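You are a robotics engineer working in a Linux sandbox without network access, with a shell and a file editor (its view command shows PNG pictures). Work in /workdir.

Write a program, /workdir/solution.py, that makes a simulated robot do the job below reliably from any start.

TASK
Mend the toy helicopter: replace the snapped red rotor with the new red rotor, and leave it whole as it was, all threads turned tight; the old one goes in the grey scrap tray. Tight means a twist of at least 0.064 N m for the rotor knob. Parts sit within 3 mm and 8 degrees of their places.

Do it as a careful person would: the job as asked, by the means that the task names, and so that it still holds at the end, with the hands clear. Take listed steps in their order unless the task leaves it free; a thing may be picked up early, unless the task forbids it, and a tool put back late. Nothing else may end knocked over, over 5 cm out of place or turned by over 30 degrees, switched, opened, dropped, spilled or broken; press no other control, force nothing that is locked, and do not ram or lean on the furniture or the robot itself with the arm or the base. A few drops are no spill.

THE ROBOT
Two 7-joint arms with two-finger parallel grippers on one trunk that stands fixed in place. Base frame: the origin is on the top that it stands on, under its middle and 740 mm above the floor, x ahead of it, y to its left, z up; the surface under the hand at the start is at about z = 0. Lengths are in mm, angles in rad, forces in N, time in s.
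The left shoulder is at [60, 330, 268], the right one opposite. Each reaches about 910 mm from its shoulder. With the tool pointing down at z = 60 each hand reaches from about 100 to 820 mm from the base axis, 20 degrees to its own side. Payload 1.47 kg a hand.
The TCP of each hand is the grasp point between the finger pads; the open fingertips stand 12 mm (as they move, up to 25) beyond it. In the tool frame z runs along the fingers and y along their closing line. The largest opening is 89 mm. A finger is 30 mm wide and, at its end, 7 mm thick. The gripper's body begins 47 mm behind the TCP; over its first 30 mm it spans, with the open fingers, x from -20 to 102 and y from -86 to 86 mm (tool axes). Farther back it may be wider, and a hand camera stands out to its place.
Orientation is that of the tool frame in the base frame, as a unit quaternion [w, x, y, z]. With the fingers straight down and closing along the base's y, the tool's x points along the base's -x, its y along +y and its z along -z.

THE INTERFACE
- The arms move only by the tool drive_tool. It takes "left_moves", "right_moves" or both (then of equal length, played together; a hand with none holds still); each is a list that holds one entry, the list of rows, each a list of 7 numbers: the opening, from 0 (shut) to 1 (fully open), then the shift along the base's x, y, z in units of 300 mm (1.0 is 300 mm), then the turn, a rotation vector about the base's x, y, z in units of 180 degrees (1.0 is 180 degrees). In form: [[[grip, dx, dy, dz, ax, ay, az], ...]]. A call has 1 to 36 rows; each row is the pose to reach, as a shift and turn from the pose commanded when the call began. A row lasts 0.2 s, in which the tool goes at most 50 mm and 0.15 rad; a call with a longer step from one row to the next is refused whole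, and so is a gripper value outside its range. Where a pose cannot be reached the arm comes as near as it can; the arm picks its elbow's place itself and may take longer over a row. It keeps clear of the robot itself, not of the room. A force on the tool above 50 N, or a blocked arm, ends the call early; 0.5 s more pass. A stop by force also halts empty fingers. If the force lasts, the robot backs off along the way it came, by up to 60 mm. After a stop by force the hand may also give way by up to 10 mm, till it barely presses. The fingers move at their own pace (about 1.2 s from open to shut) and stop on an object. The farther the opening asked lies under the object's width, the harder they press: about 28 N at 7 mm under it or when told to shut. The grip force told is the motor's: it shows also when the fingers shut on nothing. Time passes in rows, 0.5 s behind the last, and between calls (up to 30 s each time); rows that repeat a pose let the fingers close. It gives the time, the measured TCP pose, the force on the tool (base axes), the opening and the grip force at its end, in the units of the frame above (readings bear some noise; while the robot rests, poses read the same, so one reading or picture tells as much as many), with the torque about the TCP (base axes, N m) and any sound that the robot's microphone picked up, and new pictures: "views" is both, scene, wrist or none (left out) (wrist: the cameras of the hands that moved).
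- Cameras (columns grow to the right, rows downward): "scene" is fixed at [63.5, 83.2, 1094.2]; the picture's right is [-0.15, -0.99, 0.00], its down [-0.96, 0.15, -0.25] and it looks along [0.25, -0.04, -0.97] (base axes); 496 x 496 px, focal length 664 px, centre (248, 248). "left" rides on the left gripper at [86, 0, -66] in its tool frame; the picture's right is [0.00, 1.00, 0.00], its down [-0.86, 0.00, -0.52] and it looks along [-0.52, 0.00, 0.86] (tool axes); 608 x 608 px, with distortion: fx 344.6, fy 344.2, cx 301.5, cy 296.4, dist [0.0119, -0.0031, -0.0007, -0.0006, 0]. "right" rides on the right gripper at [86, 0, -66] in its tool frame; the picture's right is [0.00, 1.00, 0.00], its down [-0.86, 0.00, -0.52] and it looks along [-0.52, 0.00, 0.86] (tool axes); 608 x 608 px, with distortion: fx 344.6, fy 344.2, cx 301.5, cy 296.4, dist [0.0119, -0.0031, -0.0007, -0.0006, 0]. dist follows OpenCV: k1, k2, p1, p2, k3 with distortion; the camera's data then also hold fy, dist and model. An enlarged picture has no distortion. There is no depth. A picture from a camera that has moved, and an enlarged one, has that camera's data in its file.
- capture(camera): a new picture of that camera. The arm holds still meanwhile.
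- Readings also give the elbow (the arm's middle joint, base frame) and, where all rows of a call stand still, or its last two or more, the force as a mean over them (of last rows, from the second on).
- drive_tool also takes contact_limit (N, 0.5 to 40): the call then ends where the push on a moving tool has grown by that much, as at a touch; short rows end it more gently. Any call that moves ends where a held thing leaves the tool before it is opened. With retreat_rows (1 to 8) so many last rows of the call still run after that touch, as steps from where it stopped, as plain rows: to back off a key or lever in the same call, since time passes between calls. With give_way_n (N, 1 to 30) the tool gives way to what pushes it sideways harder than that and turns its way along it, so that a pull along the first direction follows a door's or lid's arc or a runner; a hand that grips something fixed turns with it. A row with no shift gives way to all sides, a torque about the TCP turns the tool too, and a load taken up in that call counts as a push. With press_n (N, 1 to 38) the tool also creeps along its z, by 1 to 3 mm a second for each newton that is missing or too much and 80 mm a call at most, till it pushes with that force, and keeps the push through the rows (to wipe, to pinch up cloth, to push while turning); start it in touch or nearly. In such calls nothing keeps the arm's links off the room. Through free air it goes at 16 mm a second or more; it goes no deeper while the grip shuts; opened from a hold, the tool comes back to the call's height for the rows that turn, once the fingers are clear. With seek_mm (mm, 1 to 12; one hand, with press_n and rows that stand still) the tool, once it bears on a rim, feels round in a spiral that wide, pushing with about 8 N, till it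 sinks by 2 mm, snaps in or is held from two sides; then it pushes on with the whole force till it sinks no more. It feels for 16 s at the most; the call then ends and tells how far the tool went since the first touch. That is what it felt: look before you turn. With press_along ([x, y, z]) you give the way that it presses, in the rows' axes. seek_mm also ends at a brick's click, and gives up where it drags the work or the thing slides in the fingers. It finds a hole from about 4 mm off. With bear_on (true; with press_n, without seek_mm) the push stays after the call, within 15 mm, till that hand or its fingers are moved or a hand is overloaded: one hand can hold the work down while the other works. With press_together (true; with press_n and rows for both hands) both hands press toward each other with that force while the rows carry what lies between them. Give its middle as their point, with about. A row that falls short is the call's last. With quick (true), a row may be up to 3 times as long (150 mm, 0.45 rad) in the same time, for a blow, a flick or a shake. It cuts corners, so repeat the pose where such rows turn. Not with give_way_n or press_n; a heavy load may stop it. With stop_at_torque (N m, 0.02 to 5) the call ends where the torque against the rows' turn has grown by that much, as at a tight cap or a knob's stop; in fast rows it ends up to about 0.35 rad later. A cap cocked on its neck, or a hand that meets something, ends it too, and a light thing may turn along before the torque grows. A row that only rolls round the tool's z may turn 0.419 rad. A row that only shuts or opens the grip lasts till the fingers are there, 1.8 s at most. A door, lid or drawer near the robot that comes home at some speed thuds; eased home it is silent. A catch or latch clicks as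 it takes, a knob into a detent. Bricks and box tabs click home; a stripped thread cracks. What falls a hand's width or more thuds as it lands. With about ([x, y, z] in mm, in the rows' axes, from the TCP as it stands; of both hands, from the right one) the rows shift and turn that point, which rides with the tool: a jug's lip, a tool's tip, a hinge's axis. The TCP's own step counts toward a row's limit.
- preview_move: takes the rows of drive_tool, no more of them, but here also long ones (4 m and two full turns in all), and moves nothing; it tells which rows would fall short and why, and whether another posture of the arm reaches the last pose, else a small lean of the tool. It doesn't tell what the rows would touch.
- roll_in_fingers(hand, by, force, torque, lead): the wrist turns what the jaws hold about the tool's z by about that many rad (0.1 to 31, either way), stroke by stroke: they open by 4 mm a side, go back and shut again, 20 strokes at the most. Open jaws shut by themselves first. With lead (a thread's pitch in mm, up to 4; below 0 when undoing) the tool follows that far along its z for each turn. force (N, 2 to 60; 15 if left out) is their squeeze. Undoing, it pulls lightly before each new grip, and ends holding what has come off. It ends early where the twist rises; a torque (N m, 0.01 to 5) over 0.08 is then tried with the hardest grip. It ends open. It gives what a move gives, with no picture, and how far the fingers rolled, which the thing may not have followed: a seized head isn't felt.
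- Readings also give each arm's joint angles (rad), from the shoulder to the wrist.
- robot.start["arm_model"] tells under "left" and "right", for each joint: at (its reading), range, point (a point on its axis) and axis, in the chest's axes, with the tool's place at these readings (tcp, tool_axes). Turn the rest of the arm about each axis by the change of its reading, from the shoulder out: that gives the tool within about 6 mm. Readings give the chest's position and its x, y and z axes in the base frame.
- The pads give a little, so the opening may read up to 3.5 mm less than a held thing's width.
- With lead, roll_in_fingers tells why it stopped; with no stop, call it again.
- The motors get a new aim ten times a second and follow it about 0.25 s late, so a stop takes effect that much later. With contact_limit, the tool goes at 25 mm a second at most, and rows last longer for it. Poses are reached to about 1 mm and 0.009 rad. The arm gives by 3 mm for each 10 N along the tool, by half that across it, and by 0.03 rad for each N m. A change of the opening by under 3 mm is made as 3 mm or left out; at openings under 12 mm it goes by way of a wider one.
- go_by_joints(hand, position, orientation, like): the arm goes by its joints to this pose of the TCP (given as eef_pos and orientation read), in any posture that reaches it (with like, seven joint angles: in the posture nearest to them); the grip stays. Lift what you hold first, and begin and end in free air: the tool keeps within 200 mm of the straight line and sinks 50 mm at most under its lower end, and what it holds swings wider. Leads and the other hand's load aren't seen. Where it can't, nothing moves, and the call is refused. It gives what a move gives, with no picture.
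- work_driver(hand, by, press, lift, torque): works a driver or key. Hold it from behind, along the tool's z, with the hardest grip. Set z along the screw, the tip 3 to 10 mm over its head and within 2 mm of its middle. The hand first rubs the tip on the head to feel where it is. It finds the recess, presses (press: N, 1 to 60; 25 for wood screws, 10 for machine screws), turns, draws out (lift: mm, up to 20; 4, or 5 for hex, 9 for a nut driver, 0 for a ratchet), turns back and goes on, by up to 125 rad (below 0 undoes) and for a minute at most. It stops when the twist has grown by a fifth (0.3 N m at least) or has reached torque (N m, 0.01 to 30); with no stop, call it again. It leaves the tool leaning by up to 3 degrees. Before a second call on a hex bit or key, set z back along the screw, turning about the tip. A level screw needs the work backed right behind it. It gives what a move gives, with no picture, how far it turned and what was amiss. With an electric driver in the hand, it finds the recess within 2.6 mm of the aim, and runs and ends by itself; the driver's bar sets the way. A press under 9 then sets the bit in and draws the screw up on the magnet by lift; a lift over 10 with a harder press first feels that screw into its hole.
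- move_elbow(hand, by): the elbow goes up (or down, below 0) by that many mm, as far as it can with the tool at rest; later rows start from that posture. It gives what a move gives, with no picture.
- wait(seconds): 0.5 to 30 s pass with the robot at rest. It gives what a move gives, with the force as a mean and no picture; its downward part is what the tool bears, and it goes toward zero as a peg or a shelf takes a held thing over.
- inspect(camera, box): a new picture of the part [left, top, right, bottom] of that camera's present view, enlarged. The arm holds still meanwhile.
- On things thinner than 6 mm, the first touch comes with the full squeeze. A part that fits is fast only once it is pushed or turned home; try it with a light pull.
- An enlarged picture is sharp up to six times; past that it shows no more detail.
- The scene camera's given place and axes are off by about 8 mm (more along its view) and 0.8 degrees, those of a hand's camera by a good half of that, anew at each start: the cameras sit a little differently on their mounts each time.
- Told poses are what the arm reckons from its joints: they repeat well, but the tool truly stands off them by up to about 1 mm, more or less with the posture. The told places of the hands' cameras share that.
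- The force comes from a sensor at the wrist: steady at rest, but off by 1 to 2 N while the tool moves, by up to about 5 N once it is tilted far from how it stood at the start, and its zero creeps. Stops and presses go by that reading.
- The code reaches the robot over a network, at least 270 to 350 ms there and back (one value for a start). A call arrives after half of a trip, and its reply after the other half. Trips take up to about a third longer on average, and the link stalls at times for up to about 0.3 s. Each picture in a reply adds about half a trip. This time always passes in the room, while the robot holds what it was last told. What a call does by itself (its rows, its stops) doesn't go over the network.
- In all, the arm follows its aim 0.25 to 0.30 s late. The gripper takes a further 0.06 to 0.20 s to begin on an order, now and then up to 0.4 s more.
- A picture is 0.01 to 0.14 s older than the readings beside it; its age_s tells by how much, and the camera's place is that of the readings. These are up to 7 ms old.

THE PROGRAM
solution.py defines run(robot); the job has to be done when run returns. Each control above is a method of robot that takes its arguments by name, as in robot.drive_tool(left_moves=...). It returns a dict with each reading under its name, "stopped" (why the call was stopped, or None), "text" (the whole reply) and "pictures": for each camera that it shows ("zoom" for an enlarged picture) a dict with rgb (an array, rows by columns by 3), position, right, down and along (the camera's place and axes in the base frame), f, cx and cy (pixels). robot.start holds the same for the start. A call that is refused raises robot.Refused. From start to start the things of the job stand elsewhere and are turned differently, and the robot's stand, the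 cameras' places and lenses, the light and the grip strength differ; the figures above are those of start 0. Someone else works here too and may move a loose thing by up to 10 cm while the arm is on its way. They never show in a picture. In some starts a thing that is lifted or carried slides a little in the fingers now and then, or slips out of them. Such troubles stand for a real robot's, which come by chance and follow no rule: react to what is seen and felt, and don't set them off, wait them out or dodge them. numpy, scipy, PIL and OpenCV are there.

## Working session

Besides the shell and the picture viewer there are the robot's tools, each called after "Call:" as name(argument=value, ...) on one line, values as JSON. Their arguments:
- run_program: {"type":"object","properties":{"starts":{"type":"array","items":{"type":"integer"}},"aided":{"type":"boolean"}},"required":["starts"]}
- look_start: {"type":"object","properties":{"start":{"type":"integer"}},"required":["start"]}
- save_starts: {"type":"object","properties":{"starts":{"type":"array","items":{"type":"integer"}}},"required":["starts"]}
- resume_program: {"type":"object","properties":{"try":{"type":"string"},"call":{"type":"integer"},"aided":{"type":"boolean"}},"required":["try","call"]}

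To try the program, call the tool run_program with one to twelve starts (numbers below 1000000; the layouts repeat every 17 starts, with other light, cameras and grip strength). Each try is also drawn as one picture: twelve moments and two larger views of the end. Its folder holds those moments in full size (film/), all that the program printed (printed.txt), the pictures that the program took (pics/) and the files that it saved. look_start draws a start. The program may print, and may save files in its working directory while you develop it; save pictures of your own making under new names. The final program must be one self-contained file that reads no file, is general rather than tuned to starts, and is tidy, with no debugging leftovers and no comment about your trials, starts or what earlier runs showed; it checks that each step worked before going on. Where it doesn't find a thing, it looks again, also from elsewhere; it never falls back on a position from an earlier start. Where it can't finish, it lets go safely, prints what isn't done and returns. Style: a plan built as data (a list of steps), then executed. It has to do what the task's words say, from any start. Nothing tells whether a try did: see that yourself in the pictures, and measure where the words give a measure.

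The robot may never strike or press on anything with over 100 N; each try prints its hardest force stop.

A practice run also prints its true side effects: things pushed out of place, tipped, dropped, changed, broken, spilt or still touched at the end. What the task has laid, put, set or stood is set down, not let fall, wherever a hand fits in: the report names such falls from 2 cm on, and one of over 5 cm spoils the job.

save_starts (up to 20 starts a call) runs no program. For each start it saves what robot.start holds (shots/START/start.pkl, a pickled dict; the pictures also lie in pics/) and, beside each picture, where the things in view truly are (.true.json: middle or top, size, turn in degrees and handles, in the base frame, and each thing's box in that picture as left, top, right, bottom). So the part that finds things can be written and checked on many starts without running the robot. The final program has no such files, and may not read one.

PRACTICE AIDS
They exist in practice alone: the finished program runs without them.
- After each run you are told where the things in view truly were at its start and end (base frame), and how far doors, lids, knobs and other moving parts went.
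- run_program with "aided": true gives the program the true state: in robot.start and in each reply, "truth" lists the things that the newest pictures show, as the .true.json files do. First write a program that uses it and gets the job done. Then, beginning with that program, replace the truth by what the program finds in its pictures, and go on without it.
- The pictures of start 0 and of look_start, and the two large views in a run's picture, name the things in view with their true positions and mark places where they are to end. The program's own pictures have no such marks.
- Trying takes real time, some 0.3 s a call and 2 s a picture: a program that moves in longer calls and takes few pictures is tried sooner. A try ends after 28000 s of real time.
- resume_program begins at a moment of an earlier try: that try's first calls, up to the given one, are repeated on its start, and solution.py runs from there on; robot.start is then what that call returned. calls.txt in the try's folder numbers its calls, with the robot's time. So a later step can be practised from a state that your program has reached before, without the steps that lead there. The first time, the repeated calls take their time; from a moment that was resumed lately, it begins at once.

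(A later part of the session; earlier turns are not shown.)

```bash
cd /workdir/runs; free -m; df -h /workdir /tmp | cat; du -sh /workdir/runs; for d in 021_*; do echo "$d: $(ls $d | tr '\n' ' ') $(wc -l < $d/calls.txt 2>/dev/null)"; done; tail -5 021_start13/printed.txt 021_start13/trace.txt 021_start13/calls.txt | cut -c1-200; ps aux --sort=-rss | head -5 | cut -c1-160; cat /sys/fs/cgroup/memory.max /sys/fs/cgroup/memory.events 2>/dev/null
```

```text
               total        used        free      shared  buff/cache   available
Mem:            3984         254        3811          13          84        3729
Swap:              0           0           0
Filesystem      Size  Used Avail Use% Mounted on
/dev/vda        252G  3.6G   78G   5% /
/dev/vda        252G  3.6G   78G   5% /
2.0G	/workdir/runs
021_start10: calls.txt film film.png log.pkl pics printed.txt solution.py states.pkl trace.txt  559
021_start13: calls.txt film film.png pics printed.txt solution.py trace.txt  35
021_start14: calls.txt film film.png log.pkl pics printed.txt solution.py states.pkl trace.txt  176
021_start15: pics printed.txt solution.py trace.txt  
021_start17: calls.txt film film.png log.pkl pics printed.txt solution.py states.pkl trace.txt  538
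021_start18: pics printed.txt solution.py trace.txt  
021_start19: pics printed.txt solution.py trace.txt  
021_start20: pics printed.txt solution.py trace.txt  
021_start21: calls.txt film film.png log.pkl pics printed.txt solution.py states.pkl trace.txt  511
021_start22: pics printed.txt solution.py trace.txt  
021_start23: pics printed.txt solution.py trace.txt  
021_start24: pics printed.txt solution.py trace.txt  
USER       PID %CPU %MEM    VSZ   RSS TTY      STAT START   TIME COMMAND
root         1  0.3  0.3  65664 13548 ?        S<Ll 05:14   2:00 /process_api --firecracker-init --addr 0.0.0.0:2024 --max-ws-buffer-size 32768 --block-local-co
agent    30520  0.0  0.1   7112  4236 ?        R    14:17   0:00 ps aux --sort=-rss
agent    30450  0.0  0.0   6124  3356 ?        S    14:17   0:00 bash /dev/fd/3bash: 021_start15/calls.txt: No such file or directory
bash: 021_start18/calls.txt: No such file or directory
bash: 021_start19/calls.txt: No such file or directory
bash: 021_start20/calls.txt: No such file or directory
bash: 021_start22/calls.txt: No such file or directory
bash: 021_start23/calls.txt: No such file or directory
bash: 021_start24/calls.txt: No such file or directory
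tail: option used in invalid context -- 5
```

```bash
cd /workdir/dev; for s in 10 17; do sed -n '/== put the snapped/,/== change to the right/p' ../runs/021_start$s/trace.txt | grep -v steady | cut -c1-150; done
```

```text
== put the snapped rotor in the scrap tray call 243 t 561.9
      245 fit ([264.6, 147.7, 66.0], 0.40) guess [264.3, 147.6, 66.0]
      246 read_yaws None nose 291.9 snapped rotor 312.2
      249 fit ([264.4, 147.8, 66.0], 0.34) guess [264.6, 147.7, 66.0]
      252 close_on None z 93.3 F [0.5, 0.6, 0.4] Tz 0.01 w 20.8
      256 find_shape ([364.0, 432.9, 0.0], 1.32, 0.69) 
      266 touch_down 31.30 z 31.3 F [0.4, 0.8, 0.5] Tz 0.00 w 20.8
      269 fit ([365.2, 433.6, 4.3], 0.48) guess [364.0, 432.9, 4.0]
      273 find_shape ([364.4, 433.4, 0.0], 1.33, 0.70) 
      275 find_shape ([355.0, 401.3, 2.0], 4.44, 0.93) 
   truth: helicopter [250, 182, 61] y-68 t0; new [345, -62, 11] y-109 t0; spacer [360, -260, 8] y-33 t0; yellow [171, -60, 7] y60 t0; knob [280, -240,
put the snapped rotor in the scrap tray: the snapped rotor doesn't lie inside the tray
== put the snapped rotor in the scrap tray call 279 t 647.3
      281 fit ([356.9, 416.0, 9.7], 0.06) guess [355.0, 401.3, 2.0]
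      283 find_shape ([368.1, 445.7, 2.0], 1.31, 0.90) 
      286 fit ([364.6, 432.9, 3.3], 0.50) guess [368.1, 445.7, 2.0]
      290 close_on None z 31.1 F [0.8, 0.4, 0.2] Tz 0.01 w 20.8
      294 find_shape ([364.1, 432.8, 0.0], 1.32, 0.68) 
      304 touch_down 31.10 z 31.1 F [0.4, 0.5, 0.5] Tz 0.01 w 20.8
      307 fit ([364.6, 432.6, 3.5], 0.48) guess [364.1, 432.8, 4.0]
      311 find_shape ([364.0, 433.0, 0.0], 1.34, 0.70) 
      313 find_shape ([363.9, 432.1, 2.0], 1.32, 0.94) 
   truth: helicopter [250, 182, 61] y-68 t0; new [345, -62, 11] y-109 t0; spacer [360, -260, 8] y-33 t0; yellow [171, -60, 7] y60 t0; knob [280, -240,
== change to the right hand call 314 t 737.1
== put the snapped rotor in the scrap tray call 235 t 533.9
      237 fit ([163.0, -32.5, 66.0], 0.37) guess [162.9, -32.4, 66.0]
      238 read_yaws None nose 243.7 snapped rotor 264.6
      241 fit ([162.8, -32.3, 66.0], 0.43) guess [163.0, -32.5, 66.0]
      244 close_on None z 93.4 F [0.4, 0.0, 0.2] Tz 0.01 w 20.8
      248 find_shape ([351.2, 234.1, 0.0], 1.43, 0.70) 
      258 touch_down 31.30 z 31.3 F [0.6, -0.4, 0.4] Tz 0.01 w 20.8
      261 fit ([351.7, 234.0, 3.6], 0.47) guess [351.2, 234.1, 4.0]
      265 find_shape ([351.1, 234.1, 0.0], 4.57, 0.72) 
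      267 find_shape ([356.2, 266.6, 2.0], 1.40, 0.93) 
   truth: helicopter [178, 1, 61] y-115 t0; new [351, -154, 11] y-81 t0; yellow [329, 40, 7] y15 t0; knob [360, -331, 8] y3 t0; snapped [353, 249, 11]
put the snapped rotor in the scrap tray: the snapped rotor doesn't lie inside the tray
== put the snapped rotor in the scrap tray call 271 t 620.1
      273 fit ([353.0, 269.6, 9.1], 0.05) guess [356.2, 266.6, 2.0]
      275 find_shape ([348.8, 222.8, 2.0], 4.56, 0.92) 
      278 fit ([352.0, 233.9, 3.8], 0.44) guess [348.8, 222.8, 2.0]
      282 close_on None z 31.1 F [0.3, -0.1, 0.4] Tz 0.01 w 21.2
      286 find_shape ([351.3, 233.9, 0.0], 4.57, 0.72) 
      296 touch_down 31.50 z 31.5 F [0.5, -0.1, 0.5] Tz 0.01 w 21.2
      299 fit ([351.7, 233.7, 4.0], 0.46) guess [351.3, 233.9, 4.0]
      303 find_shape ([351.1, 234.1, 0.0], 4.57, 0.74) 
      305 find_shape ([351.7, 234.5, 2.0], 4.60, 0.94) 
   truth: helicopter [178, 1, 61] y-115 t0; new [351, -154, 11] y-81 t0; yellow [329, 40, 7] y15 t0; knob [360, -331, 8] y3 t0; snapped [353, 249, 11]
== change to the right hand call 306 t 708.3
```

```bash
cd /workdir; ls; ls dev dev/src; wc -l dev/src/*; ls runs 2>/dev/null | tail -30
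```

```text
dev
pics
runs
shots
solution.py
start0
tab.py
dev:
a1.py
a2.py
a3.py
a4.py
a5.py
base.py
cams.py
e1.py
e2.py
e3.py
e4.py
e5.py
e6.py
e7.py
e8.py
e9.py
lg.py
log.py
log2.py
mk.sh
mont.py
rep.py
res.py
sol.py
src
t1.py
t2.py
t2b.py
t2c.py
t3.py
t4.py
v1.py
v10.py
v11.py
v12.py
v13.py
v2.py
v3.py
v4.py
v5.py
v6.py
v7.py
v8.py
v9.py
vis.py

dev/src:
10_head.py
20_vision.py
30_shapes.py
40_outline.py
50_room.py
60_arm.py
70_job.py
80_plan.py
   74 dev/src/10_head.py
   96 dev/src/20_vision.py
   90 dev/src/30_shapes.py
  104 dev/src/40_outline.py
   25 dev/src/50_room.py
  146 dev/src/60_arm.py
  627 dev/src/70_job.py
   52 dev/src/80_plan.py
 1214 total
015_start16
015_start7
015_start9
016_start0
017_start0
017_start1
017_start10
017_start11
017_start12
017_start15
017_start2
017_start3
017_start4
017_start5
017_start6
017_start8
019_start6
020_start6
021_start10
021_start13
021_start14
021_start15
021_start17
021_start18
021_start19
021_start20
021_start21
021_start22
021_start23
021_start24
```

```bash
cd /workdir/dev; cat src/10_head.py src/20_vision.py src/30_shapes.py
```

```text
"""Mend the toy helicopter: swap the snapped red rotor for the new one.

Lengths are in mm, angles in rad, forces in N and torques in N m, all in the base frame.
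The place of a part is the middle of its underside.
"""
import math
from dataclasses import dataclass, field

import cv2
import numpy as np
from scipy.optimize import least_squares, minimize
from scipy.spatial.transform import Rotation

deg = math.radians
UP = np.array([0.0, 0.0, 1.0])


class Trouble(Exception):
    """A step has not worked."""


def wrap(angle, period=2 * math.pi):
    return (angle + period / 2) % period - period / 2


def heading(angle):
    return np.array([math.cos(angle), math.sin(angle), 0.0])


def at_height(point, z):
    return np.array([point[0], point[1], z], float)


def apart(a, b):
    """Distance as seen from above."""
    return math.hypot(a[0] - b[0], a[1] - b[1])


def turned(yaw, pitch=0.0):
    return Rotation.from_euler("ZY", [yaw, pitch]).as_matrix()


def ramp(value, low, high):
    return np.clip((value - low) / (high - low), 0, 1)


# ---------------------------------------------------------------- the toy

def bush(radius, height):
    """Half section, as (radius, height) corners, of a ring with chamfered edges."""
    return [(radius - 0.6, 0), (radius, 0.6), (radius, height - 0.6), (radius - 0.6, height),
            (4.3, height), (3.5, height - 0.8), (3.5, 0)]


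def mast(tip):
    """Half section of the mast, up to its tip at that height."""
    return [(0, 0), (3, 0), (3, tip - 12.9), (3, tip - 1.6), (2, tip), (0, tip)]


HUB = bush(11, 14)
SPACER = bush(9, 16)
KNOB = [(0, 0.4), (14.1, 0.4), (14.1, 12.5), (12.7, 15), (0, 15)]
BOSS = [(0, 0), (12.4, 0), (10.1, 8), (0, 8)]
MAST_TIP = 121.2
THREAD_START = 117.4    # the knob's height when it is about to come off
THREAD_PITCH = 1.0
KNOB_HOME = 111
TIGHT = 0.064
WEIGHT = 1.3            # of the whole helicopter
BLADE_HEIGHT = 7
TRAY_FLOOR = 4
TRAY_INSIDE = np.array([115, 65])




# ---------------------------------------------------------------- pictures

def sample(image, uv):
    """The image's values at the pixel positions uv; zero outside of it."""
    flat = np.ascontiguousarray(uv, np.float32).reshape(-1, 2)
    padded = np.vstack([flat, np.zeros((-len(flat) % 1024, 2), np.float32)])
    values = cv2.remap(image, padded.reshape(-1, 1024, 2), None, cv2.INTER_LINEAR)
    return values.reshape(len(padded), -1)[:len(flat)].reshape(uv.shape[:-1] + image.shape[2:])


class Camera:
    """A camera as told, corrected by its mount error (shift and turn in its own axes)."""

    def __init__(self, data, mount):
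        told = np.column_stack([data["right"], data["down"], data["along"]])
        told = Rotation.from_matrix(told).as_matrix()
        self.data = data
        self.eye = np.asarray(data["position"], float) + told @ mount[:3]
        self.axes = told @ Rotation.from_rotvec(mount[3:]).as_matrix()
        self.focal = np.array([data["f"], data.get("fy", data["f"])])
        self.centre = np.array([data["cx"], data["cy"]]) - 0.5
        self.distortion = np.asarray(data.get("dist", np.zeros(5)), float)

    def project(self, points):
        local = (np.asarray(points, float) - self.eye) @ self.axes
        depth = np.maximum(local[..., 2], 1.0)
        x, y = np.clip(local[..., 0] / depth, -2, 2), np.clip(local[..., 1] / depth, -2, 2)
        if self.distortion.any():
            k1, k2, p1, p2, k3 = self.distortion
            r2 = x * x + y * y
            radial = 1 + r2 * (k1 + r2 * (k2 + r2 * k3))
            x, y = (x * radial + 2 * p1 * x * y + p2 * (r2 + 2 * x * x),
                    y * radial + p1 * (r2 + 2 * y * y) + 2 * p2 * x * y)
        return np.stack([x, y], -1) * self.focal + self.centre

    def pixels_per_mm(self, point):
        return self.focal[0] / max((point - self.eye) @ self.axes[:, 2], 1.0)

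    def slide(self, point, z):
        """The point at height z that is seen in the same pixel."""
        return self.eye + (point - self.eye) * (z - self.eye[2]) / (point[2] - self.eye[2])


class View(Camera):
    """A picture with its camera. Works on log brightness, so that shade matters little."""

    def __init__(self, picture, mount):
        super().__init__(picture, mount)
        self.log = np.log(picture["rgb"].astype(np.float32) + 14)
        self.cache = {}

    def slopes(self, sigma):
        sigma = round(max(sigma, 0.8), 1)
        if sigma not in self.cache:
            smooth = cv2.GaussianBlur(self.log, (0, 0), sigma)
            self.cache[sigma] = [cv2.Sobel(smooth, cv2.CV_32F, dx, 1 - dx, ksize=1) * sigma * 1.25
                                 for dx in (1, 0)]
        return self.cache[sigma]

    def balanced(self):
        """Log red, green and blue with the colour cast taken out."""
        smooth = cv2.GaussianBlur(self.log, (0, 0), 0.7)
        tint = (smooth - smooth[..., 1:2])[::4, ::4].reshape(-1, 3)
        pale = tint[abs(tint).max(1) < 0.35]
        cast = np.median(pale, 0) if len(pale) > 500 else np.zeros(3, np.float32)
        return np.moveaxis(smooth - cast, 2, 0)

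    def colour(self, name):
        """How surely each pixel has that colour ("rim" is a dark line), from 0 to 1."""
        if name not in self.cache:
            r, g, b = self.balanced()
            grey = (r + g + b) / 3
            closed = cv2.morphologyEx(grey, cv2.MORPH_CLOSE, np.ones((17, 17), np.uint8))
            self.cache.update(
                red=ramp(r - g, 0.12, 0.4) * ramp(r - g - (g - b), 0.0, 0.2),
                yellow=ramp(g - b, 0.22, 0.45) * ramp(g - b - abs(r - g), 0.0, 0.2),
                green=ramp(g - np.maximum(r, b), 0.08, 0.3),
                blue=ramp(b - np.maximum(r, g), 0.12, 0.4),
                rim=ramp(closed - grey, 0.04, 0.25))
        return self.cache[name]

    def shows(self, points):
        """Which points lie in the part of a full picture that the fingers leave free."""
        rows, columns = self.log.shape[:2]
        u, v = np.moveaxis(self.project(points), -1, 0)
        return (u > 2) & (u < columns - 3) & (v > 2) & (v < 0.6 * rows)


def grid(half, step):
    ticks = np.arange(-half, half + step / 2, step)
    x, y = np.meshgrid(ticks, ticks)
    return np.stack([x, y, 0 * x], -1)


# ---------------------------------------------------------------- shapes seen from afar

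class Strip:
    """A level strip of one colour, as weighted points that set it off against its flanks."""

    def __init__(self, colour, start, end, half_width, z):
        start, end = np.array([*start, z], float), np.array([*end, z], float)
        length = np.linalg.norm(end - start)
        along, across = np.meshgrid(np.linspace(0, 1, int(length / 2) + 1), np.linspace(-2, 2, 17))
        side = np.cross(UP, end - start) / length * half_width
        core, flanks = np.exp(-(across / 0.7) ** 2), abs(across) >= 1.5
        self.colour, self.z = colour, z
        self.points = (start + along[..., None] * (end - start) + across[..., None] * side).reshape(-1, 3)
        self.weights = (core / core.sum() - flanks / flanks.sum()).ravel()

    def match(self, view, place, yaw):
        uv = view.project(place + self.points @ turned(yaw).T)
        return float(sample(view.colour(self.colour), uv) @ self.weights)

    def kernel(self, yaw, step, size):
        cells = np.rint(self.points @ turned(yaw).T / step).astype(int) + size
        kernel = np.zeros((2 * size + 1, 2 * size + 1), np.float32)
        np.add.at(kernel, (cells[:, 1], cells[:, 0]), self.weights)
        return kernel


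def blade(colour, side):
    return [Strip(colour, (20 * side, 0), (40 * side, 0), 9.5, BLADE_HEIGHT),
            Strip(colour, (40 * side, 0), (70 * side, 0), 9.5, BLADE_HEIGHT),
            Strip(colour, (80 * side, 0), (86 * side, 0), 8, BLADE_HEIGHT)]


WHOLE_RED = blade("red", 1) + blade("red", -1)
WHOLE_YELLOW = blade("yellow", 1) + blade("yellow", -1)
SNAPPED_RED = blade("red", 1)[:1] + blade("red", -1)
HELICOPTER = [Strip("green", (-104, 0), (-52, 0), 4.5, 50), Strip("green", (-38, 0), (-22, 0), 15, 46),
              Strip("yellow", (-89, 7), (-89, 15), 5, 50), Strip("yellow", (-89, -7), (-89, -15), 5, 50)]
TRAY = ([Strip("rim", (-100, y), (100, y), 6, 14) for y in (-67, 67)]
        + [Strip("rim", (x, -50), (x, 50), 6, 14) for x in (-117, 117)])


def blend(scores):
    """All strips of a shape should match; the worst counts most."""
    return 0.35 * np.min(scores, 0) + 0.65 * np.mean(scores, 0)


def match(view, shape, place, yaw):
    return blend([strip.match(view, place, yaw) for strip in shape])


def refine(view, shape, place, yaw, slack=4.0):
    """The best place, yaw and score near the given ones; the place may give by about slack."""
    def cost(change):
        shifted = view.slide(place + slack * np.array([change[0], change[1], 0]), place[2] + 2 * slack * change[2])
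        return 0.01 * (change[:3] ** 2).sum() - match(view, shape, shifted, yaw + change[3])

    simplex = np.vstack([np.zeros(4), np.diag([0.5, 0.5, 0.7, deg(2)])])
    best = minimize(cost, np.zeros(4), method="Nelder-Mead",
                    options=dict(initial_simplex=simplex, xatol=2e-3, fatol=1e-4))
    return place + slack * at_height(best.x, 0), yaw + best.x[3], -best.fun


def find_yaw(view, shape, place):
    """The yaw and score of a shape whose place is known."""
    yaw = max(np.arange(0, 2 * math.pi, deg(2)), key=lambda a: match(view, shape, place, a))
    return refine(view, shape, place, yaw, slack=0.7)[1:]


def find_shape(view, shape, middle, reach, allowed=None):
    """The best place, yaw and score of a shape within reach of middle and at its height."""
    step = 3.0
    size = int(max(np.linalg.norm(strip.points[:, :2], axis=1).max() for strip in shape) / step) + 2
    area = middle + grid(step * (math.ceil(reach / step) + size), step)
    sigma = max(0.4 * step * view.pixels_per_mm(middle), 0.5)
    maps = [sample(cv2.GaussianBlur(view.colour(strip.colour), (0, 0), min(sigma, 3)),
                   view.project(area + strip.z * UP)) for strip in shape]
    usable = np.linalg.norm(area - middle, axis=-1) <= reach
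    if allowed is not None:
        usable &= allowed(area)
    best, place, yaw = -2.0, middle, 0.0
    for angle in np.arange(0, 2 * math.pi, deg(4)):
        scores = [cv2.filter2D(image, -1, strip.kernel(angle, step, size), borderType=cv2.BORDER_CONSTANT)
                  for image, strip in zip(maps, shape)]
        score = np.where(usable, blend(scores), -1)
        cell = np.unravel_index(score.argmax(), score.shape)
        if score[cell] > best:
            best, place, yaw = score[cell], area[cell], angle
    return refine(view, shape, place, yaw)
```

```bash
cd /workdir/dev; cat src/40_outline.py src/50_room.py src/60_arm.py
```

```text
# ---------------------------------------------------------------- round parts seen from near

def inside(section, r, z):
    result = np.zeros(r.shape, bool)
    for (r0, z0), (r1, z1) in zip(section, section[1:] + section[:1]):
        if z0 != z1:
            result ^= ((z0 > z) != (z1 > z)) & (r + 0.03 < r0 + (z - z0) * (r1 - r0) / (z1 - z0))
    return result


@dataclass
class Body:
    """Solids of revolution about one axis, with blades (yaw, height) that may hide them."""
    sections: list
    least: float            # the support from which it counts as seen
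    blades: list = field(default_factory=list)

    def edges(self, eye, spacing):
        """Points and directions of the edges that show from eye, all in the body's own frame."""
        points, directions = [], []
        toward, reach = math.atan2(eye[1], eye[0]), math.hypot(eye[0], eye[1])
        for section in self.sections:
            for r, z in section:
                a = np.linspace(0, 2 * math.pi, int(2 * math.pi * r / spacing), endpoint=False)
                points.append(np.column_stack([r * np.cos(a), r * np.sin(a), 0 * a + z]))
                directions.append(np.column_stack([-np.sin(a), np.cos(a), 0 * a]))
            for (r0, z0), (r1, z1) in zip(section, section[1:]):
                if 0 < r0 == r1 < reach and z1 > z0:
                    z = np.linspace(z0, z1, int(min(z1 - z0, 16) / spacing))
                    for side in (-1, 1):
                        points.append(r0 * heading(toward + side * math.acos(r0 / reach)) + z[:, None] * UP)
                        directions.append(np.tile(UP, (len(z), 1)))
        points, directions = np.vstack(points), np.vstack(directions)
        rays = (eye - points) / np.linalg.norm(eye - points, axis=1, keepdims=True)
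        probes = points[:, None] + rays[:, None] * (0.3 + 0.04 * np.arange(45)[:, None] ** 2)
        r, z = np.hypot(probes[..., 0], probes[..., 1]), probes[..., 2]
        hidden = np.any([inside(section, r, z) for section in self.sections], 0)
        for yaw, height in self.blades:
            along, across = abs(probes @ heading(yaw)), abs(probes @ heading(yaw + math.pi / 2))
            hidden |= (r > 10.4) & (along < 86) & (across < np.minimum(0.4 * along + 1, 10)) & (abs(z - height) < 3)
        keep = ~hidden.any(1)
        return points[keep], directions[keep]

    def outline(self, view, place, attitude, spacing):
        points, directions = self.edges((view.eye - place) @ attitude, spacing)
        return points @ attitude.T, directions @ attitude.T


def support(view, outline, places, blur):
    """How well the picture's edges follow the outline at each of the places, up to 1."""
    points, directions = outline
    middle = places.mean(0)
    way = view.project(middle + points + 0.1 * directions) - view.project(middle + points)
    du, dv = (way / (np.linalg.norm(way, axis=1, keepdims=True) + 1e-9)).astype(np.float32).T[..., None]
    uv = view.project(places[:, None] + points)
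    gu, gv = (sample(slope, uv) for slope in view.slopes(blur * view.pixels_per_mm(middle)))
    across = np.sqrt(((gu * dv - gv * du) ** 2).mean(-1))
    along = np.sqrt(((gu * du + gv * dv) ** 2).mean(-1))
    return (across / (across + 0.08) - along / (along + 0.08)).mean(1)


def fit(view, body, guess, reach, depth=0.0, attitude=np.eye(3)):
    """The place and support of a body within reach of guess, and within depth along the view."""
    place = np.array(guess, float)
    for half, step, blur, spacing in ((reach, 0.8, 0.55, 1.8), (1.5, 0.25, 0.22, 1.0), (0.3, 0.075, 0.12, 0.6)):
        outline = body.outline(view, place, attitude, spacing)
        ray = place + outline[0].mean(0) - view.eye
        levels = np.linspace(-depth, depth, 2 * min(math.ceil(depth / (4 * step)), 4) + 1)
        layers = [place + level * ray / np.linalg.norm(ray) + grid(half, step).reshape(-1, 3) for level in levels]
        scores = np.concatenate([support(view, outline, layer, blur) for layer in layers])
        place = np.vstack(layers)[scores.argmax()]
        depth = min(depth, 6 * step)
    return place, scores.max()


def find_round(view, body, middle, reach, allowed):
    """The likeliest places of a body within reach of middle and at its height, best first."""
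    found = []
    for tile in (middle + grid(40 * math.ceil(reach / 40), 40)).reshape(-1, 3):
        places = tile + grid(20, 2).reshape(-1, 3)
        places = places[view.shows(places) & allowed(places)]
        if len(places):
            scores = support(view, body.outline(view, tile, np.eye(3), 2.5), places, 1.0)
            found.append((scores.max(), places[scores.argmax()]))
    return [place for _, place in sorted(found, key=lambda entry: -entry[0])]


def solve_mount(sightings, height):
    """A camera's mount error, and the place of a point of known height, from (view, place) pairs."""
    def misfit(values):
        mount, point = values[:6], np.array([values[6], values[7], height])
        errors = []
        for view, place in sightings:
            camera, seen = Camera(view.data, mount), (place - view.eye) @ view.axes
            distance = np.linalg.norm(seen)
            error = seen - (point - camera.eye) @ camera.axes
            depth_doubt = max(1.0, (distance / 130) ** 3)
            errors.append(error - seen * (error @ seen) / distance ** 2 * (1 - 1 / depth_doubt))
        return np.concatenate([np.ravel(errors) / 0.3, mount[:3] / 6, mount[3:] / 0.01])

    values = least_squares(misfit, [0] * 6 + list(sightings[0][1][:2])).x
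    return values[:6], at_height(values[6:], height), 0.3 * abs(misfit(values)[:-6]).max()


# ---------------------------------------------------------------- free room on the table

class Room:
    """How far each point of the table lies from anything that an overview shows on it."""

    STEP = 4

    def __init__(self, view):
        self.area = at_height(view.eye, 0) + grid(500, self.STEP)
        edges = np.sqrt(sum((slope ** 2).mean(-1) for slope in view.slopes(1.5))) > 0.035
        _, labels, sizes, _ = cv2.connectedComponentsWithStats(edges.astype(np.uint8))
        large = sizes[:, 2:4].max(1) > 20
        clutter = sample((edges & large[labels]).astype(np.float32), view.project(self.area)) > 0.1
        free = ~clutter & view.shows(self.area)
        _, labels, sizes, _ = cv2.connectedComponentsWithStats((self.depth(free) > 10).astype(np.uint8))
        table = labels == 1 + sizes[1:, cv2.CC_STAT_AREA].argmax()
        self.distance = self.depth(table) - self.depth(~table) + 10

    def depth(self, mask):
        return cv2.distanceTransform(mask.astype(np.uint8), cv2.DIST_L2, 5) * self.STEP

    def around(self, points):
        return sample(self.distance, (points[..., :2] - self.area[0, 0, :2]) / self.STEP)


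# ---------------------------------------------------------------- an arm

OPEN = 88.8
AJAR = 44               # the opening with which a part is approached
FINGER = 25.2           # the fingertips lie so far below the TCP
GRIP = FINGER + 2       # and the underside of a held part so far
CARRY = 175             # a TCP height at which a held part clears the helicopter
TOUCH = 8               # the push at which a descent is broken off
CRAMPED = 235           # nearer to its shoulder than this, the hand may not get down to the table
MOST_ROLL = deg(150)    # of the hand against the way that the arm points


class Arm:
    """An arm that points down, with its camera. It keeps track of the pose it was last told."""

    def __init__(self, robot, hand):
        self.robot, self.hand, self.reading = robot, hand, robot.start
        self.shoulder = np.array(robot.start["arm_model"][hand]["point"][0], float)
        self.mount, self.calibrated = np.zeros(6), False
        self.opening, self.load = OPEN, None
        wrist = self.read("joint angles")[6]
        self.yaw = self.bearing(self.read("eef_pos")) + (wrist if hand == "left" else -wrist)
        self.adopt_reading()
        lens = Camera(robot.start["pictures"][hand], self.mount)
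        self.lens_place, self.lens_axes = (lens.eye - self.place) @ self.attitude, self.attitude.T @ lens.axes

    def read(self, name):
        return np.array(self.reading[f"{self.hand}_{name}"], float)

    def push(self):
        return self.read("ft_force")[2]

    def steady_push(self):
        self.reading = self.robot.wait(seconds=1.0)
        return self.push()

    def twist(self):
        return self.read("ft_torque")[2]

    def measured_attitude(self):
        w, x, y, z = self.read("orientation")
        return Rotation.from_quat([x, y, z, w]).as_matrix() * [1, -1, -1]

    def adopt_reading(self):
        self.place, self.attitude, self.pitch = self.read("eef_pos"), self.measured_attitude(), 0.0
        self.yaw += wrap(math.atan2(self.attitude[1, 0], self.attitude[0, 0]) - self.yaw)

    def bearing(self, point):
        return math.atan2(point[1] - self.shoulder[1], point[0] - self.shoulder[0])

    def roll(self, point, yaw):
        return wrap(yaw - self.bearing(point))

    def grips(self, part):
        return -3 < self.read("grip_width") - part.width < 2

    def play(self, poses, **stops):
        """Go through (place, yaw, pitch) poses."""
        rows = [[self.opening / OPEN, *(place - self.place) / 300,
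                 *Rotation.from_matrix(turned(yaw, pitch) @ self.attitude.T).as_rotvec() / math.pi]
                for place, yaw, pitch in poses]
        self.reading = self.robot.drive_tool(**{f"{self.hand}_moves": [np.array(rows).tolist()]}, **stops)
        self.place, self.yaw, self.pitch = poses[-1]
        self.attitude = turned(self.yaw, self.pitch)
        trouble = self.reading["stopped"]
        give = 3.5 + 0.8 * np.linalg.norm(self.read("ft_force"))
        if not trouble and np.linalg.norm(self.read("eef_pos") - self.place) > give:
            trouble = f"the {self.hand} hand falls short of {np.round(self.place)}"
            if apart(self.place, self.shoulder) < CRAMPED:
                self.reading = self.robot.move_elbow(hand=self.hand, by=-100)
        if trouble:
            self.yaw = self.bearing(self.read("eef_pos"))
            self.adopt_reading()
        if self.load and not self.grips(self.load):
            trouble = f"the {self.load.name} has slipped out of the fingers"
        if trouble:
            raise Trouble(trouble)

    def move(self, place=None, yaw=None, pitch=None, opening=None, pace=45, swing=0.38, settle=False, **stops):
        """Go along an arc round the shoulder; what isn't given stays as it is."""
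        place = self.place if place is None else np.array(place, float)
        yaw = self.yaw if yaw is None else self.bearing(place) + np.clip(self.roll(place, yaw), -MOST_ROLL, MOST_ROLL)
        pitch = self.pitch if pitch is None else pitch
        self.opening = self.opening if opening is None else opening
        start = np.array([apart(self.place, self.shoulder), self.bearing(self.place), self.place[2], self.yaw, self.pitch])
        change = np.array([apart(place, self.shoulder), self.bearing(place), place[2], yaw, pitch]) - start
        way = math.hypot(change[0], change[1] * (start[0] + max(change[0], 0)), change[2])
        only_rolls = way == 0 and pitch == 0 and np.allclose(self.attitude, turned(self.yaw))
        count = math.ceil(max(0.1, way / pace, math.hypot(*change[3:]) / (swing if only_rolls else min(swing, 0.13))))
        poses = [(at_height(self.shoulder + radius * heading(bearing), z), *angles)
                 for radius, bearing, z, *angles in (start + change * (i + 1) / count for i in range(count))]
        poses[-1:] = [(place, yaw, pitch)] * (3 if settle else 1)
        for first in range(0, len(poses), 36):
            self.play(poses[first:first + 36], **stops)

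    def shift(self, z, **how):
        self.move(at_height(self.place, z), **how)

    def travel(self, place, yaw, opening=None):
        """Go up, across and down through free air."""
        height = max(self.place[2], place[2], CARRY)
        if apart(place, self.place) > 15 or abs(wrap(yaw - self.yaw)) > deg(15):
            if self.place[2] < height - 1:
                self.shift(height)
            if place[2] < height - 1:
                self.move(at_height(place, height), yaw, 0.0, opening)
        if place[2] < min(self.place[2], CARRY) - 1:
            self.move(place, yaw, 0.0, opening, contact_limit=TOUCH)
        else:
            self.move(place, yaw, 0.0, opening)
        self.place = self.place + 0.25 * (self.read("eef_pos") - self.place)

    def touch_down(self, start, end):
        """Go down in small steps till something bears the load; gives that height, or None."""
        free = self.steady_push()
        for z in np.arange(start, end, -1.5):
            self.shift(z, pace=10, settle=True)
            if self.push() - free > 1.5:
                self.ease()
                return self.place[2]
        return None

    def ease(self):
        """Stop pressing."""
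        self.shift(self.read("eef_pos")[2], settle=True)

    def let_go(self):
        self.load = None
        self.move(opening=AJAR)

    def look(self):
        return View(self.robot.capture(camera=self.hand)["pictures"][self.hand], self.mount)

    def look_at(self, point, half_size):
        """An enlarged view of the surroundings of a point."""
        lens = self.robot.start["pictures"][self.hand]
        right, down, along = (self.measured_attitude() @ self.lens_axes).T
        eye = self.read("eef_pos") + self.measured_attitude() @ self.lens_place
        camera = Camera(dict(lens, position=eye, right=right, down=down, along=along), self.mount)
        size = len(lens["rgb"])
        half = int(np.clip(half_size * camera.pixels_per_mm(point), size / 12, size / 2))
        u, v = np.clip(camera.project(point), half, size - half).astype(int).tolist()
        reply = self.robot.inspect(camera=self.hand, box=[u - half, v - half, u + half, v + half])
        return View(reply["pictures"]["zoom"], self.mount)
```

```bash
cd /workdir/dev; sed -n 1,330p src/70_job.py
```

```text
# ---------------------------------------------------------------- the job

@dataclass(eq=False)
class Part:
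    name: str
    section: list
    seat: float                 # its height on the mast
    shape: list = None          # its blades, if it is a rotor
    faint: bool = False         # few of its edges stand out
    place: np.ndarray = None
    yaw: float = 0.0
    angle: float = 0.0          # the yaw that it ought to have against the helicopter's nose
    astray: bool = False        # it isn't where it was last seen

    @property
    def height(self):
        return max(z for _, z in self.section)

    @property
    def width(self):
        return 2 * max(r for r, _ in self.section)

    def body(self, on_mast=False, yaw=None):
        tip = MAST_TIP - self.seat
        sections = [self.section, mast(tip)] if on_mast and tip > self.height else [self.section]
        blades = [(self.yaw if yaw is None else yaw, BLADE_HEIGHT)] if self.shape else []
        return Body(sections, 0.15 if self.faint else 0.21, blades)

    def cover(self, place, yaw):
        """Points that cover it as seen from above."""
        return place + np.outer(range(-75, 76, 15) if self.shape else [0], heading(yaw))


STATIONS = [("right", 350, -40), ("right", 300, 110), ("right", 350, -280), ("left", 350, 420), ("left", 330, 230)]
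STATION_HEIGHT = 350
OVERVIEW = 240          # a TCP height from which the whole helicopter shows
HOVER = 160             # a TCP height with the fingertips just above it
SIDE_VIEW = deg(108)    # the side of the helicopter from which no blade hides its tail
STROKE = deg(260)
LIGHT = 5               # the depth by which the knob is pressed while it runs freely
FINGERS = np.array([[x, y, 0] for x in (-15, 15) for y in (-40, 0, 40)], float)
PALM = np.array([[x, y, 0] for x in (-30, 15, 60, 102) for y in (-65, -22, 22, 65)], float)


class Job:
    """What is known of the things on the table, and the steps that the plan is made of."""

    def __init__(self, robot):
        self.arms = {hand: Arm(robot, hand) for hand in ("left", "right")}
        self.arm = self.arms["left"]
        self.parts = dict(old=Part("snapped rotor", HUB, 66, SNAPPED_RED), new=Part("new rotor", HUB, 66, WHOLE_RED),
                          spacer=Part("spacer", SPACER, 80), yellow=Part("yellow rotor", HUB, 96, WHOLE_YELLOW),
                          knob=Part("knob", KNOB, KNOB_HOME, faint=True))
        self.stack = [Part("helicopter", BOSS, 58, faint=True),
                      *(self.parts[key] for key in ("old", "spacer", "yellow", "knob"))]
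        self.mast, self.nose, self.first_nose = None, 0.0, 0.0
        self.creep = np.zeros(3)    # how far the work on the knob has shifted the helicopter
        self.tray, self.tray_yaw = None, 0.0
        self.spares, self.overview = None, None
        self.firm = 9.5             # the depth by which the knob is pressed for the hardest twists

    # ------------------------------------------------------------ changing hands

    def use(self, hand):
        if self.arm.hand != hand:
            self.rest(self.arm)
            self.arm = self.arms[hand]

    def rest(self, arm):
        """Move an arm out of the other's way; the left one stretched, so that its elbow keeps in."""
        if arm.hand == "right":
            arm.travel([350, -280, STATION_HEIGHT], 0.0)
            return
        y = arm.place[1] if self.mast is None else self.mast[1] + 400
        bearing = math.asin(np.clip(y - arm.shoulder[1], 0, 150) / 420)
        roll = math.copysign(deg(140), arm.yaw - arm.bearing(arm.place))
        arm.travel(at_height(arm.shoulder + 420 * heading(bearing), STATION_HEIGHT), bearing + roll)

    # ------------------------------------------------------------ finding things

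    def views(self, near=None, yaw=0.0, hands=None):
        """Views to search in, as (view, middle, reach): from above near, then from each station."""
        if near is not None:
            self.arm.travel(at_height(near, OVERVIEW + 30), yaw)
            yield self.arm.look(), near, 130
        for hand, x, y in STATIONS:
            if hand in (hands or [self.arm.hand]):
                self.use(hand)
                self.arm.travel([x, y, STATION_HEIGHT], 0.0)
                yield self.arm.look(), np.array([x - 50, y, 0.0]), 340

    def clear_of(self, view, z, gap, parts):
        """A test for places at height z that aren't seen within gap of one of the parts."""
        taken = [view.slide(point + BLADE_HEIGHT * UP, z + BLADE_HEIGHT) for part in parts
                 if part.place is not None and part is not self.arm.load for point in part.cover(part.place, part.yaw)]
        return lambda places: np.all([np.linalg.norm(places[..., :2] - other[:2], axis=-1) > gap for other in taken]
                                     + [places[..., 0] > 0], 0)

    def search(self, name, shape, z, views, sure, least, gap=0, others=()):
        """The view, place and yaw of the first sure match of a shape, or else of the best fair one."""
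        found = []
        for view, middle, reach in views:
            allowed = self.clear_of(view, z, gap, others)
            found.append((view, *find_shape(view, shape, at_height(middle, z), reach, allowed)))
            if found[-1][-1] > sure:
                break
        *best, score = max(found, key=lambda entry: entry[-1])
        if score < least:
            raise Trouble(f"the {name} isn't to be seen")
        return best

    def set_mast(self, place):
        self.mast = at_height(place, 0)
        for part in self.stack:
            part.place = at_height(place, part.seat)

    def find_helicopter(self):
        yellow = self.parts["yellow"]
        views = self.views(self.mast, self.nose + SIDE_VIEW)
        if yellow in self.stack:
            view, place, _ = self.search("helicopter", WHOLE_YELLOW, yellow.seat, views, sure=0.6, least=0.4)
        else:
            view, place, _ = self.search("helicopter", HELICOPTER, 0, views, sure=0.65, least=0.42)
        self.set_mast(place)
        self.read_yaws(view)

    def find_tray(self):
        if self.tray is None:
            views = self.views(hands=["right", "left"])
        else:
            views = self.views(self.tray, self.handy(self.tray, self.tray_yaw + math.pi / 2))
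        _, self.tray, self.tray_yaw = self.search("scrap tray", TRAY, 0, views, sure=0.45, least=0.3,
                                                  gap=90, others=[self.parts["new"]])

    def find(self, part):
        """Search for a part that lies loose."""
        others = [other for other in self.parts.values() if other is not part]
        views = self.views(part.place, self.arm.yaw)
        if part.shape:
            _, part.place, part.yaw = self.search(part.name, part.shape, 2, views, sure=0.65, least=0.45, gap=16,
                                                  others=[other for other in others if other.shape])
            part.astray = False
            return
        for view, middle, reach in views:
            allowed = self.clear_of(view, 2, 12, others)
            for guess in find_round(view, part.body(), at_height(middle, 2), reach, allowed)[:4]:
                place = self.measure(part.body(), guess, reach=6, depth=4)
                if place is not None:
                    part.place, part.astray = place, False
                    return
        raise Trouble(f"the {part.name} isn't to be seen")

    def measure(self, body, guess, reach, depth=0.0):
        """The place of a body near guess, from an enlarged picture; None if it isn't there."""
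        view = self.arm.look_at(guess + 12 * UP, 24 + reach)
        place, score = fit(view, body, guess, reach, depth)
        return place if score > body.least else None

    def measure_mast(self, reach):
        """Locate the mast by the topmost thing on it, which must be at its seat."""
        top = self.stack[-1]
        place = self.measure(top.body(on_mast=True), at_height(self.mast, top.seat), reach)
        if place is not None:
            self.set_mast(place)
        return place is not None

    def read_yaws(self, view):
        self.nose = find_yaw(view, HELICOPTER, self.mast)[0]
        for part in self.stack:
            if part.shape:
                part.yaw = find_yaw(view, part.shape, part.place)[0]

    def look_over(self):
        """Locate the helicopter from above, with its yaw and that of its rotors."""
        for _ in range(4):
            side = self.nose + SIDE_VIEW
            self.arm.travel(at_height(self.mast, OVERVIEW), side)
            if not self.measure_mast(reach=18):
                self.find_helicopter()
            elif self.arm.load:
                return
            else:
                self.read_yaws(self.arm.look())
                if abs(wrap(self.nose + SIDE_VIEW - side)) < deg(30):
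                    return
        raise Trouble("the mast isn't to be seen")

    def calibrate(self):
        """Learn how the camera sits on its mount from four views of the topmost part on the mast."""
        arm, top = self.arm, self.stack[-1]
        if arm.calibrated:
            return
        arm.mount = np.zeros(6)
        self.find_helicopter()
        sightings, guess = [], top.place
        for z, roll, reach in ((OVERVIEW + 30, 0, 20), (HOVER + 5, 120, 16), (HOVER + 5, 0, 10), (HOVER + 5, -120, 6)):
            arm.travel(at_height(guess, z), arm.bearing(guess) + deg(roll), AJAR)
            view = arm.look_at(guess + 12 * UP, 24 + reach)
            place, score = fit(view, top.body(on_mast=True), guess, reach, depth=0.7 * reach)
            if score < top.body().least:
                raise Trouble(f"the {top.name} isn't where it was seen before")
            sightings.append((view, place + top.height * UP))
            arm.mount, point, error = solve_mount(sightings, top.seat + top.height)
            guess = point - top.height * UP
        if error > 1.5:
            raise Trouble(f"the views of the {top.name} disagree by {error:.1f} mm")
        arm.calibrated = True
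        self.set_mast(guess)

    # ------------------------------------------------------------ choosing where and how to hold

    def handy(self, place, yaw):
        """Of yaw and its opposite, the one that rolls the hand least."""
        return min(yaw, yaw + math.pi, key=lambda a: abs(self.arm.roll(place, a)))

    def lying(self, but):
        """Points that cover the loose parts but one."""
        return [point for part in self.parts.values() if part is not but and part not in self.stack
                for point in part.cover(part.place, part.yaw)]

    def gaps(self, part, places, yaw, lying):
        """The least gap from a part at each of the places, and the hand on it, to the known things."""
        tall = [(self.mast, 90), (self.mast - 100 * heading(self.nose), 25), (np.zeros(3), 55),
                *((arm.shoulder, 75) for arm in self.arms.values())]
        below = np.vstack([FINGERS @ turned(yaw).T, part.cover(0, yaw)])
        gaps = [np.linalg.norm(places[:, None, :2] + points[:, :2] - middle[:2], axis=-1).min(1) - radius
                for points, things in ((PALM @ turned(yaw).T, tall), (below, tall + [(point, 14) for point in lying]))
                for middle, radius in things]
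        return np.min(gaps, 0)

    def grip_yaw(self, part):
        arm = self.arm
        if part in self.stack:
            return self.handy(part.place, part.yaw) if part.shape else arm.yaw
        yaws = [yaw for yaw in part.yaw + np.radians(range(0, 360, 180 if part.shape else 30))
                if abs(arm.roll(part.place, yaw)) < MOST_ROLL]
        return max(yaws, key=lambda yaw: min(self.gaps(part, part.place[None], yaw, self.lying(part))[0], 20)
                   - abs(wrap(yaw - part.yaw)) * (0 if part.shape else 10) - abs(arm.roll(part.place, yaw)))

    def free_spot(self, part):
        """A place and yaw at which the part can lie on the table with room for the hand."""
        arm, yellow = self.arm, self.parts["yellow"]
        lying = self.lying(part)
        if yellow in self.stack and part is not yellow:
            lying += list(yellow.cover(*self.free_spot(yellow)))
        room = Room(View(self.overview, self.arms["right"].mount))
        places = np.array([(x, y, 0.0) for x in range(100, 410, 10) for y in range(-330, 210, 10)
                           if CRAMPED < apart((x, y), arm.shoulder) < 600])
        bearings = np.array([arm.bearing(place) for place in places])
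        past_trunk = (abs(bearings) > deg(68)) & (np.linalg.norm(places - arm.shoulder, axis=1) > 280)
        choices = []
        for yaw in np.radians(range(0, 360, 15)):
            below = places[:, None] + np.vstack([FINGERS @ turned(yaw).T, 1.15 * part.cover(0, yaw)])
            above = places[:, None] + PALM @ turned(yaw).T
            over_tray = np.any([np.linalg.norm(above - tray, axis=-1) < 150 for tray in (self.tray, self.spares)], 0)
            gap = np.min([room.around(below).min(1), np.where(over_tray, np.inf, room.around(above)).min(1) + 15,
                          self.gaps(part, places, yaw, lying)], 0)
            worth = np.minimum(gap, 30) - 0.02 * np.linalg.norm(places - self.mast, axis=1)
            worth[past_trunk | (abs(wrap(yaw - bearings)) > MOST_ROLL - deg(10))] = -np.inf
            choices.append((worth.max(), gap[worth.argmax()], yaw, places[worth.argmax()]))
        _, gap, yaw, place = max(choices, key=lambda choice: choice[0])
        if gap < 0:
            raise Trouble(f"there is no free spot for the {part.name}")
        return place, yaw

    # ------------------------------------------------------------ taking and putting

    def sight(self, part):
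        """Hover over a part and locate it closely; tells whether it is there."""
        arm = self.arm
        if part in self.stack:
            self.look_over()
            arm.travel(at_height(part.place, HOVER), self.grip_yaw(part), AJAR)
            return self.measure_mast(reach=6)
        arm.travel(part.place + (part.height + FINGER + 22) * UP, self.grip_yaw(part), AJAR)
        place = self.measure(part.body(), part.place, reach=14, depth=5)
        if place is None:
            return False
        floor = TRAY_FLOOR if place[2] > TRAY_FLOOR / 2 else 0
        view = arm.look()
        part.place = view.slide(place, floor)
        if part.shape:
            part.yaw = find_yaw(view, part.shape, part.place)[0]
        return True

    def close_on(self, part, yaw):
        arm = self.arm
        arm.move(at_height(part.place, arm.place[2]), yaw)
        arm.shift(part.place[2] + GRIP, contact_limit=TOUCH)
        arm.move(opening=0)
        if not arm.grips(part):
            raise Trouble(f"the fingers have missed the {part.name}")

    def locate(self, part):
        """Hover over a part, searching for it if it isn't where it was."""
        for _ in range(3):
            if part.astray:
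                self.find(part)
            if self.sight(part):
                return
            part.astray = part not in self.stack
        raise Trouble(f"the {part.name} can't be located")

    def take(self, part):
        arm = self.arm
        if part is self.parts["knob"] and part in self.stack:
            self.unscrew_knob()
        if arm.load is not part:
            self.locate(part)
            self.close_on(part, arm.yaw + wrap(part.yaw - arm.yaw, math.pi) if part.shape else None)
            self.lift(part)

    def lift(self, part):
        self.arm.load = part
        if part in self.stack:
            self.stack.remove(part)
        self.arm.shift(CARRY, pace=15)

    def put(self, part, place, yaw):
        """Set the held part down by touch, and see that it stands there."""
        arm = self.arm
        arm.travel(place + (GRIP + 12) * UP, yaw)
        if arm.touch_down(place[2] + GRIP + 6, place[2] + GRIP - 10) is None:
            raise Trouble(f"nothing bears the {part.name}")
        arm.let_go()
        part.place, part.yaw = place, arm.yaw
        arm.shift(place[2] + part.height + FINGER + 22)
        part.astray = self.measure(part.body(), place, reach=8, depth=4) is None
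        arm.shift(CARRY)
```

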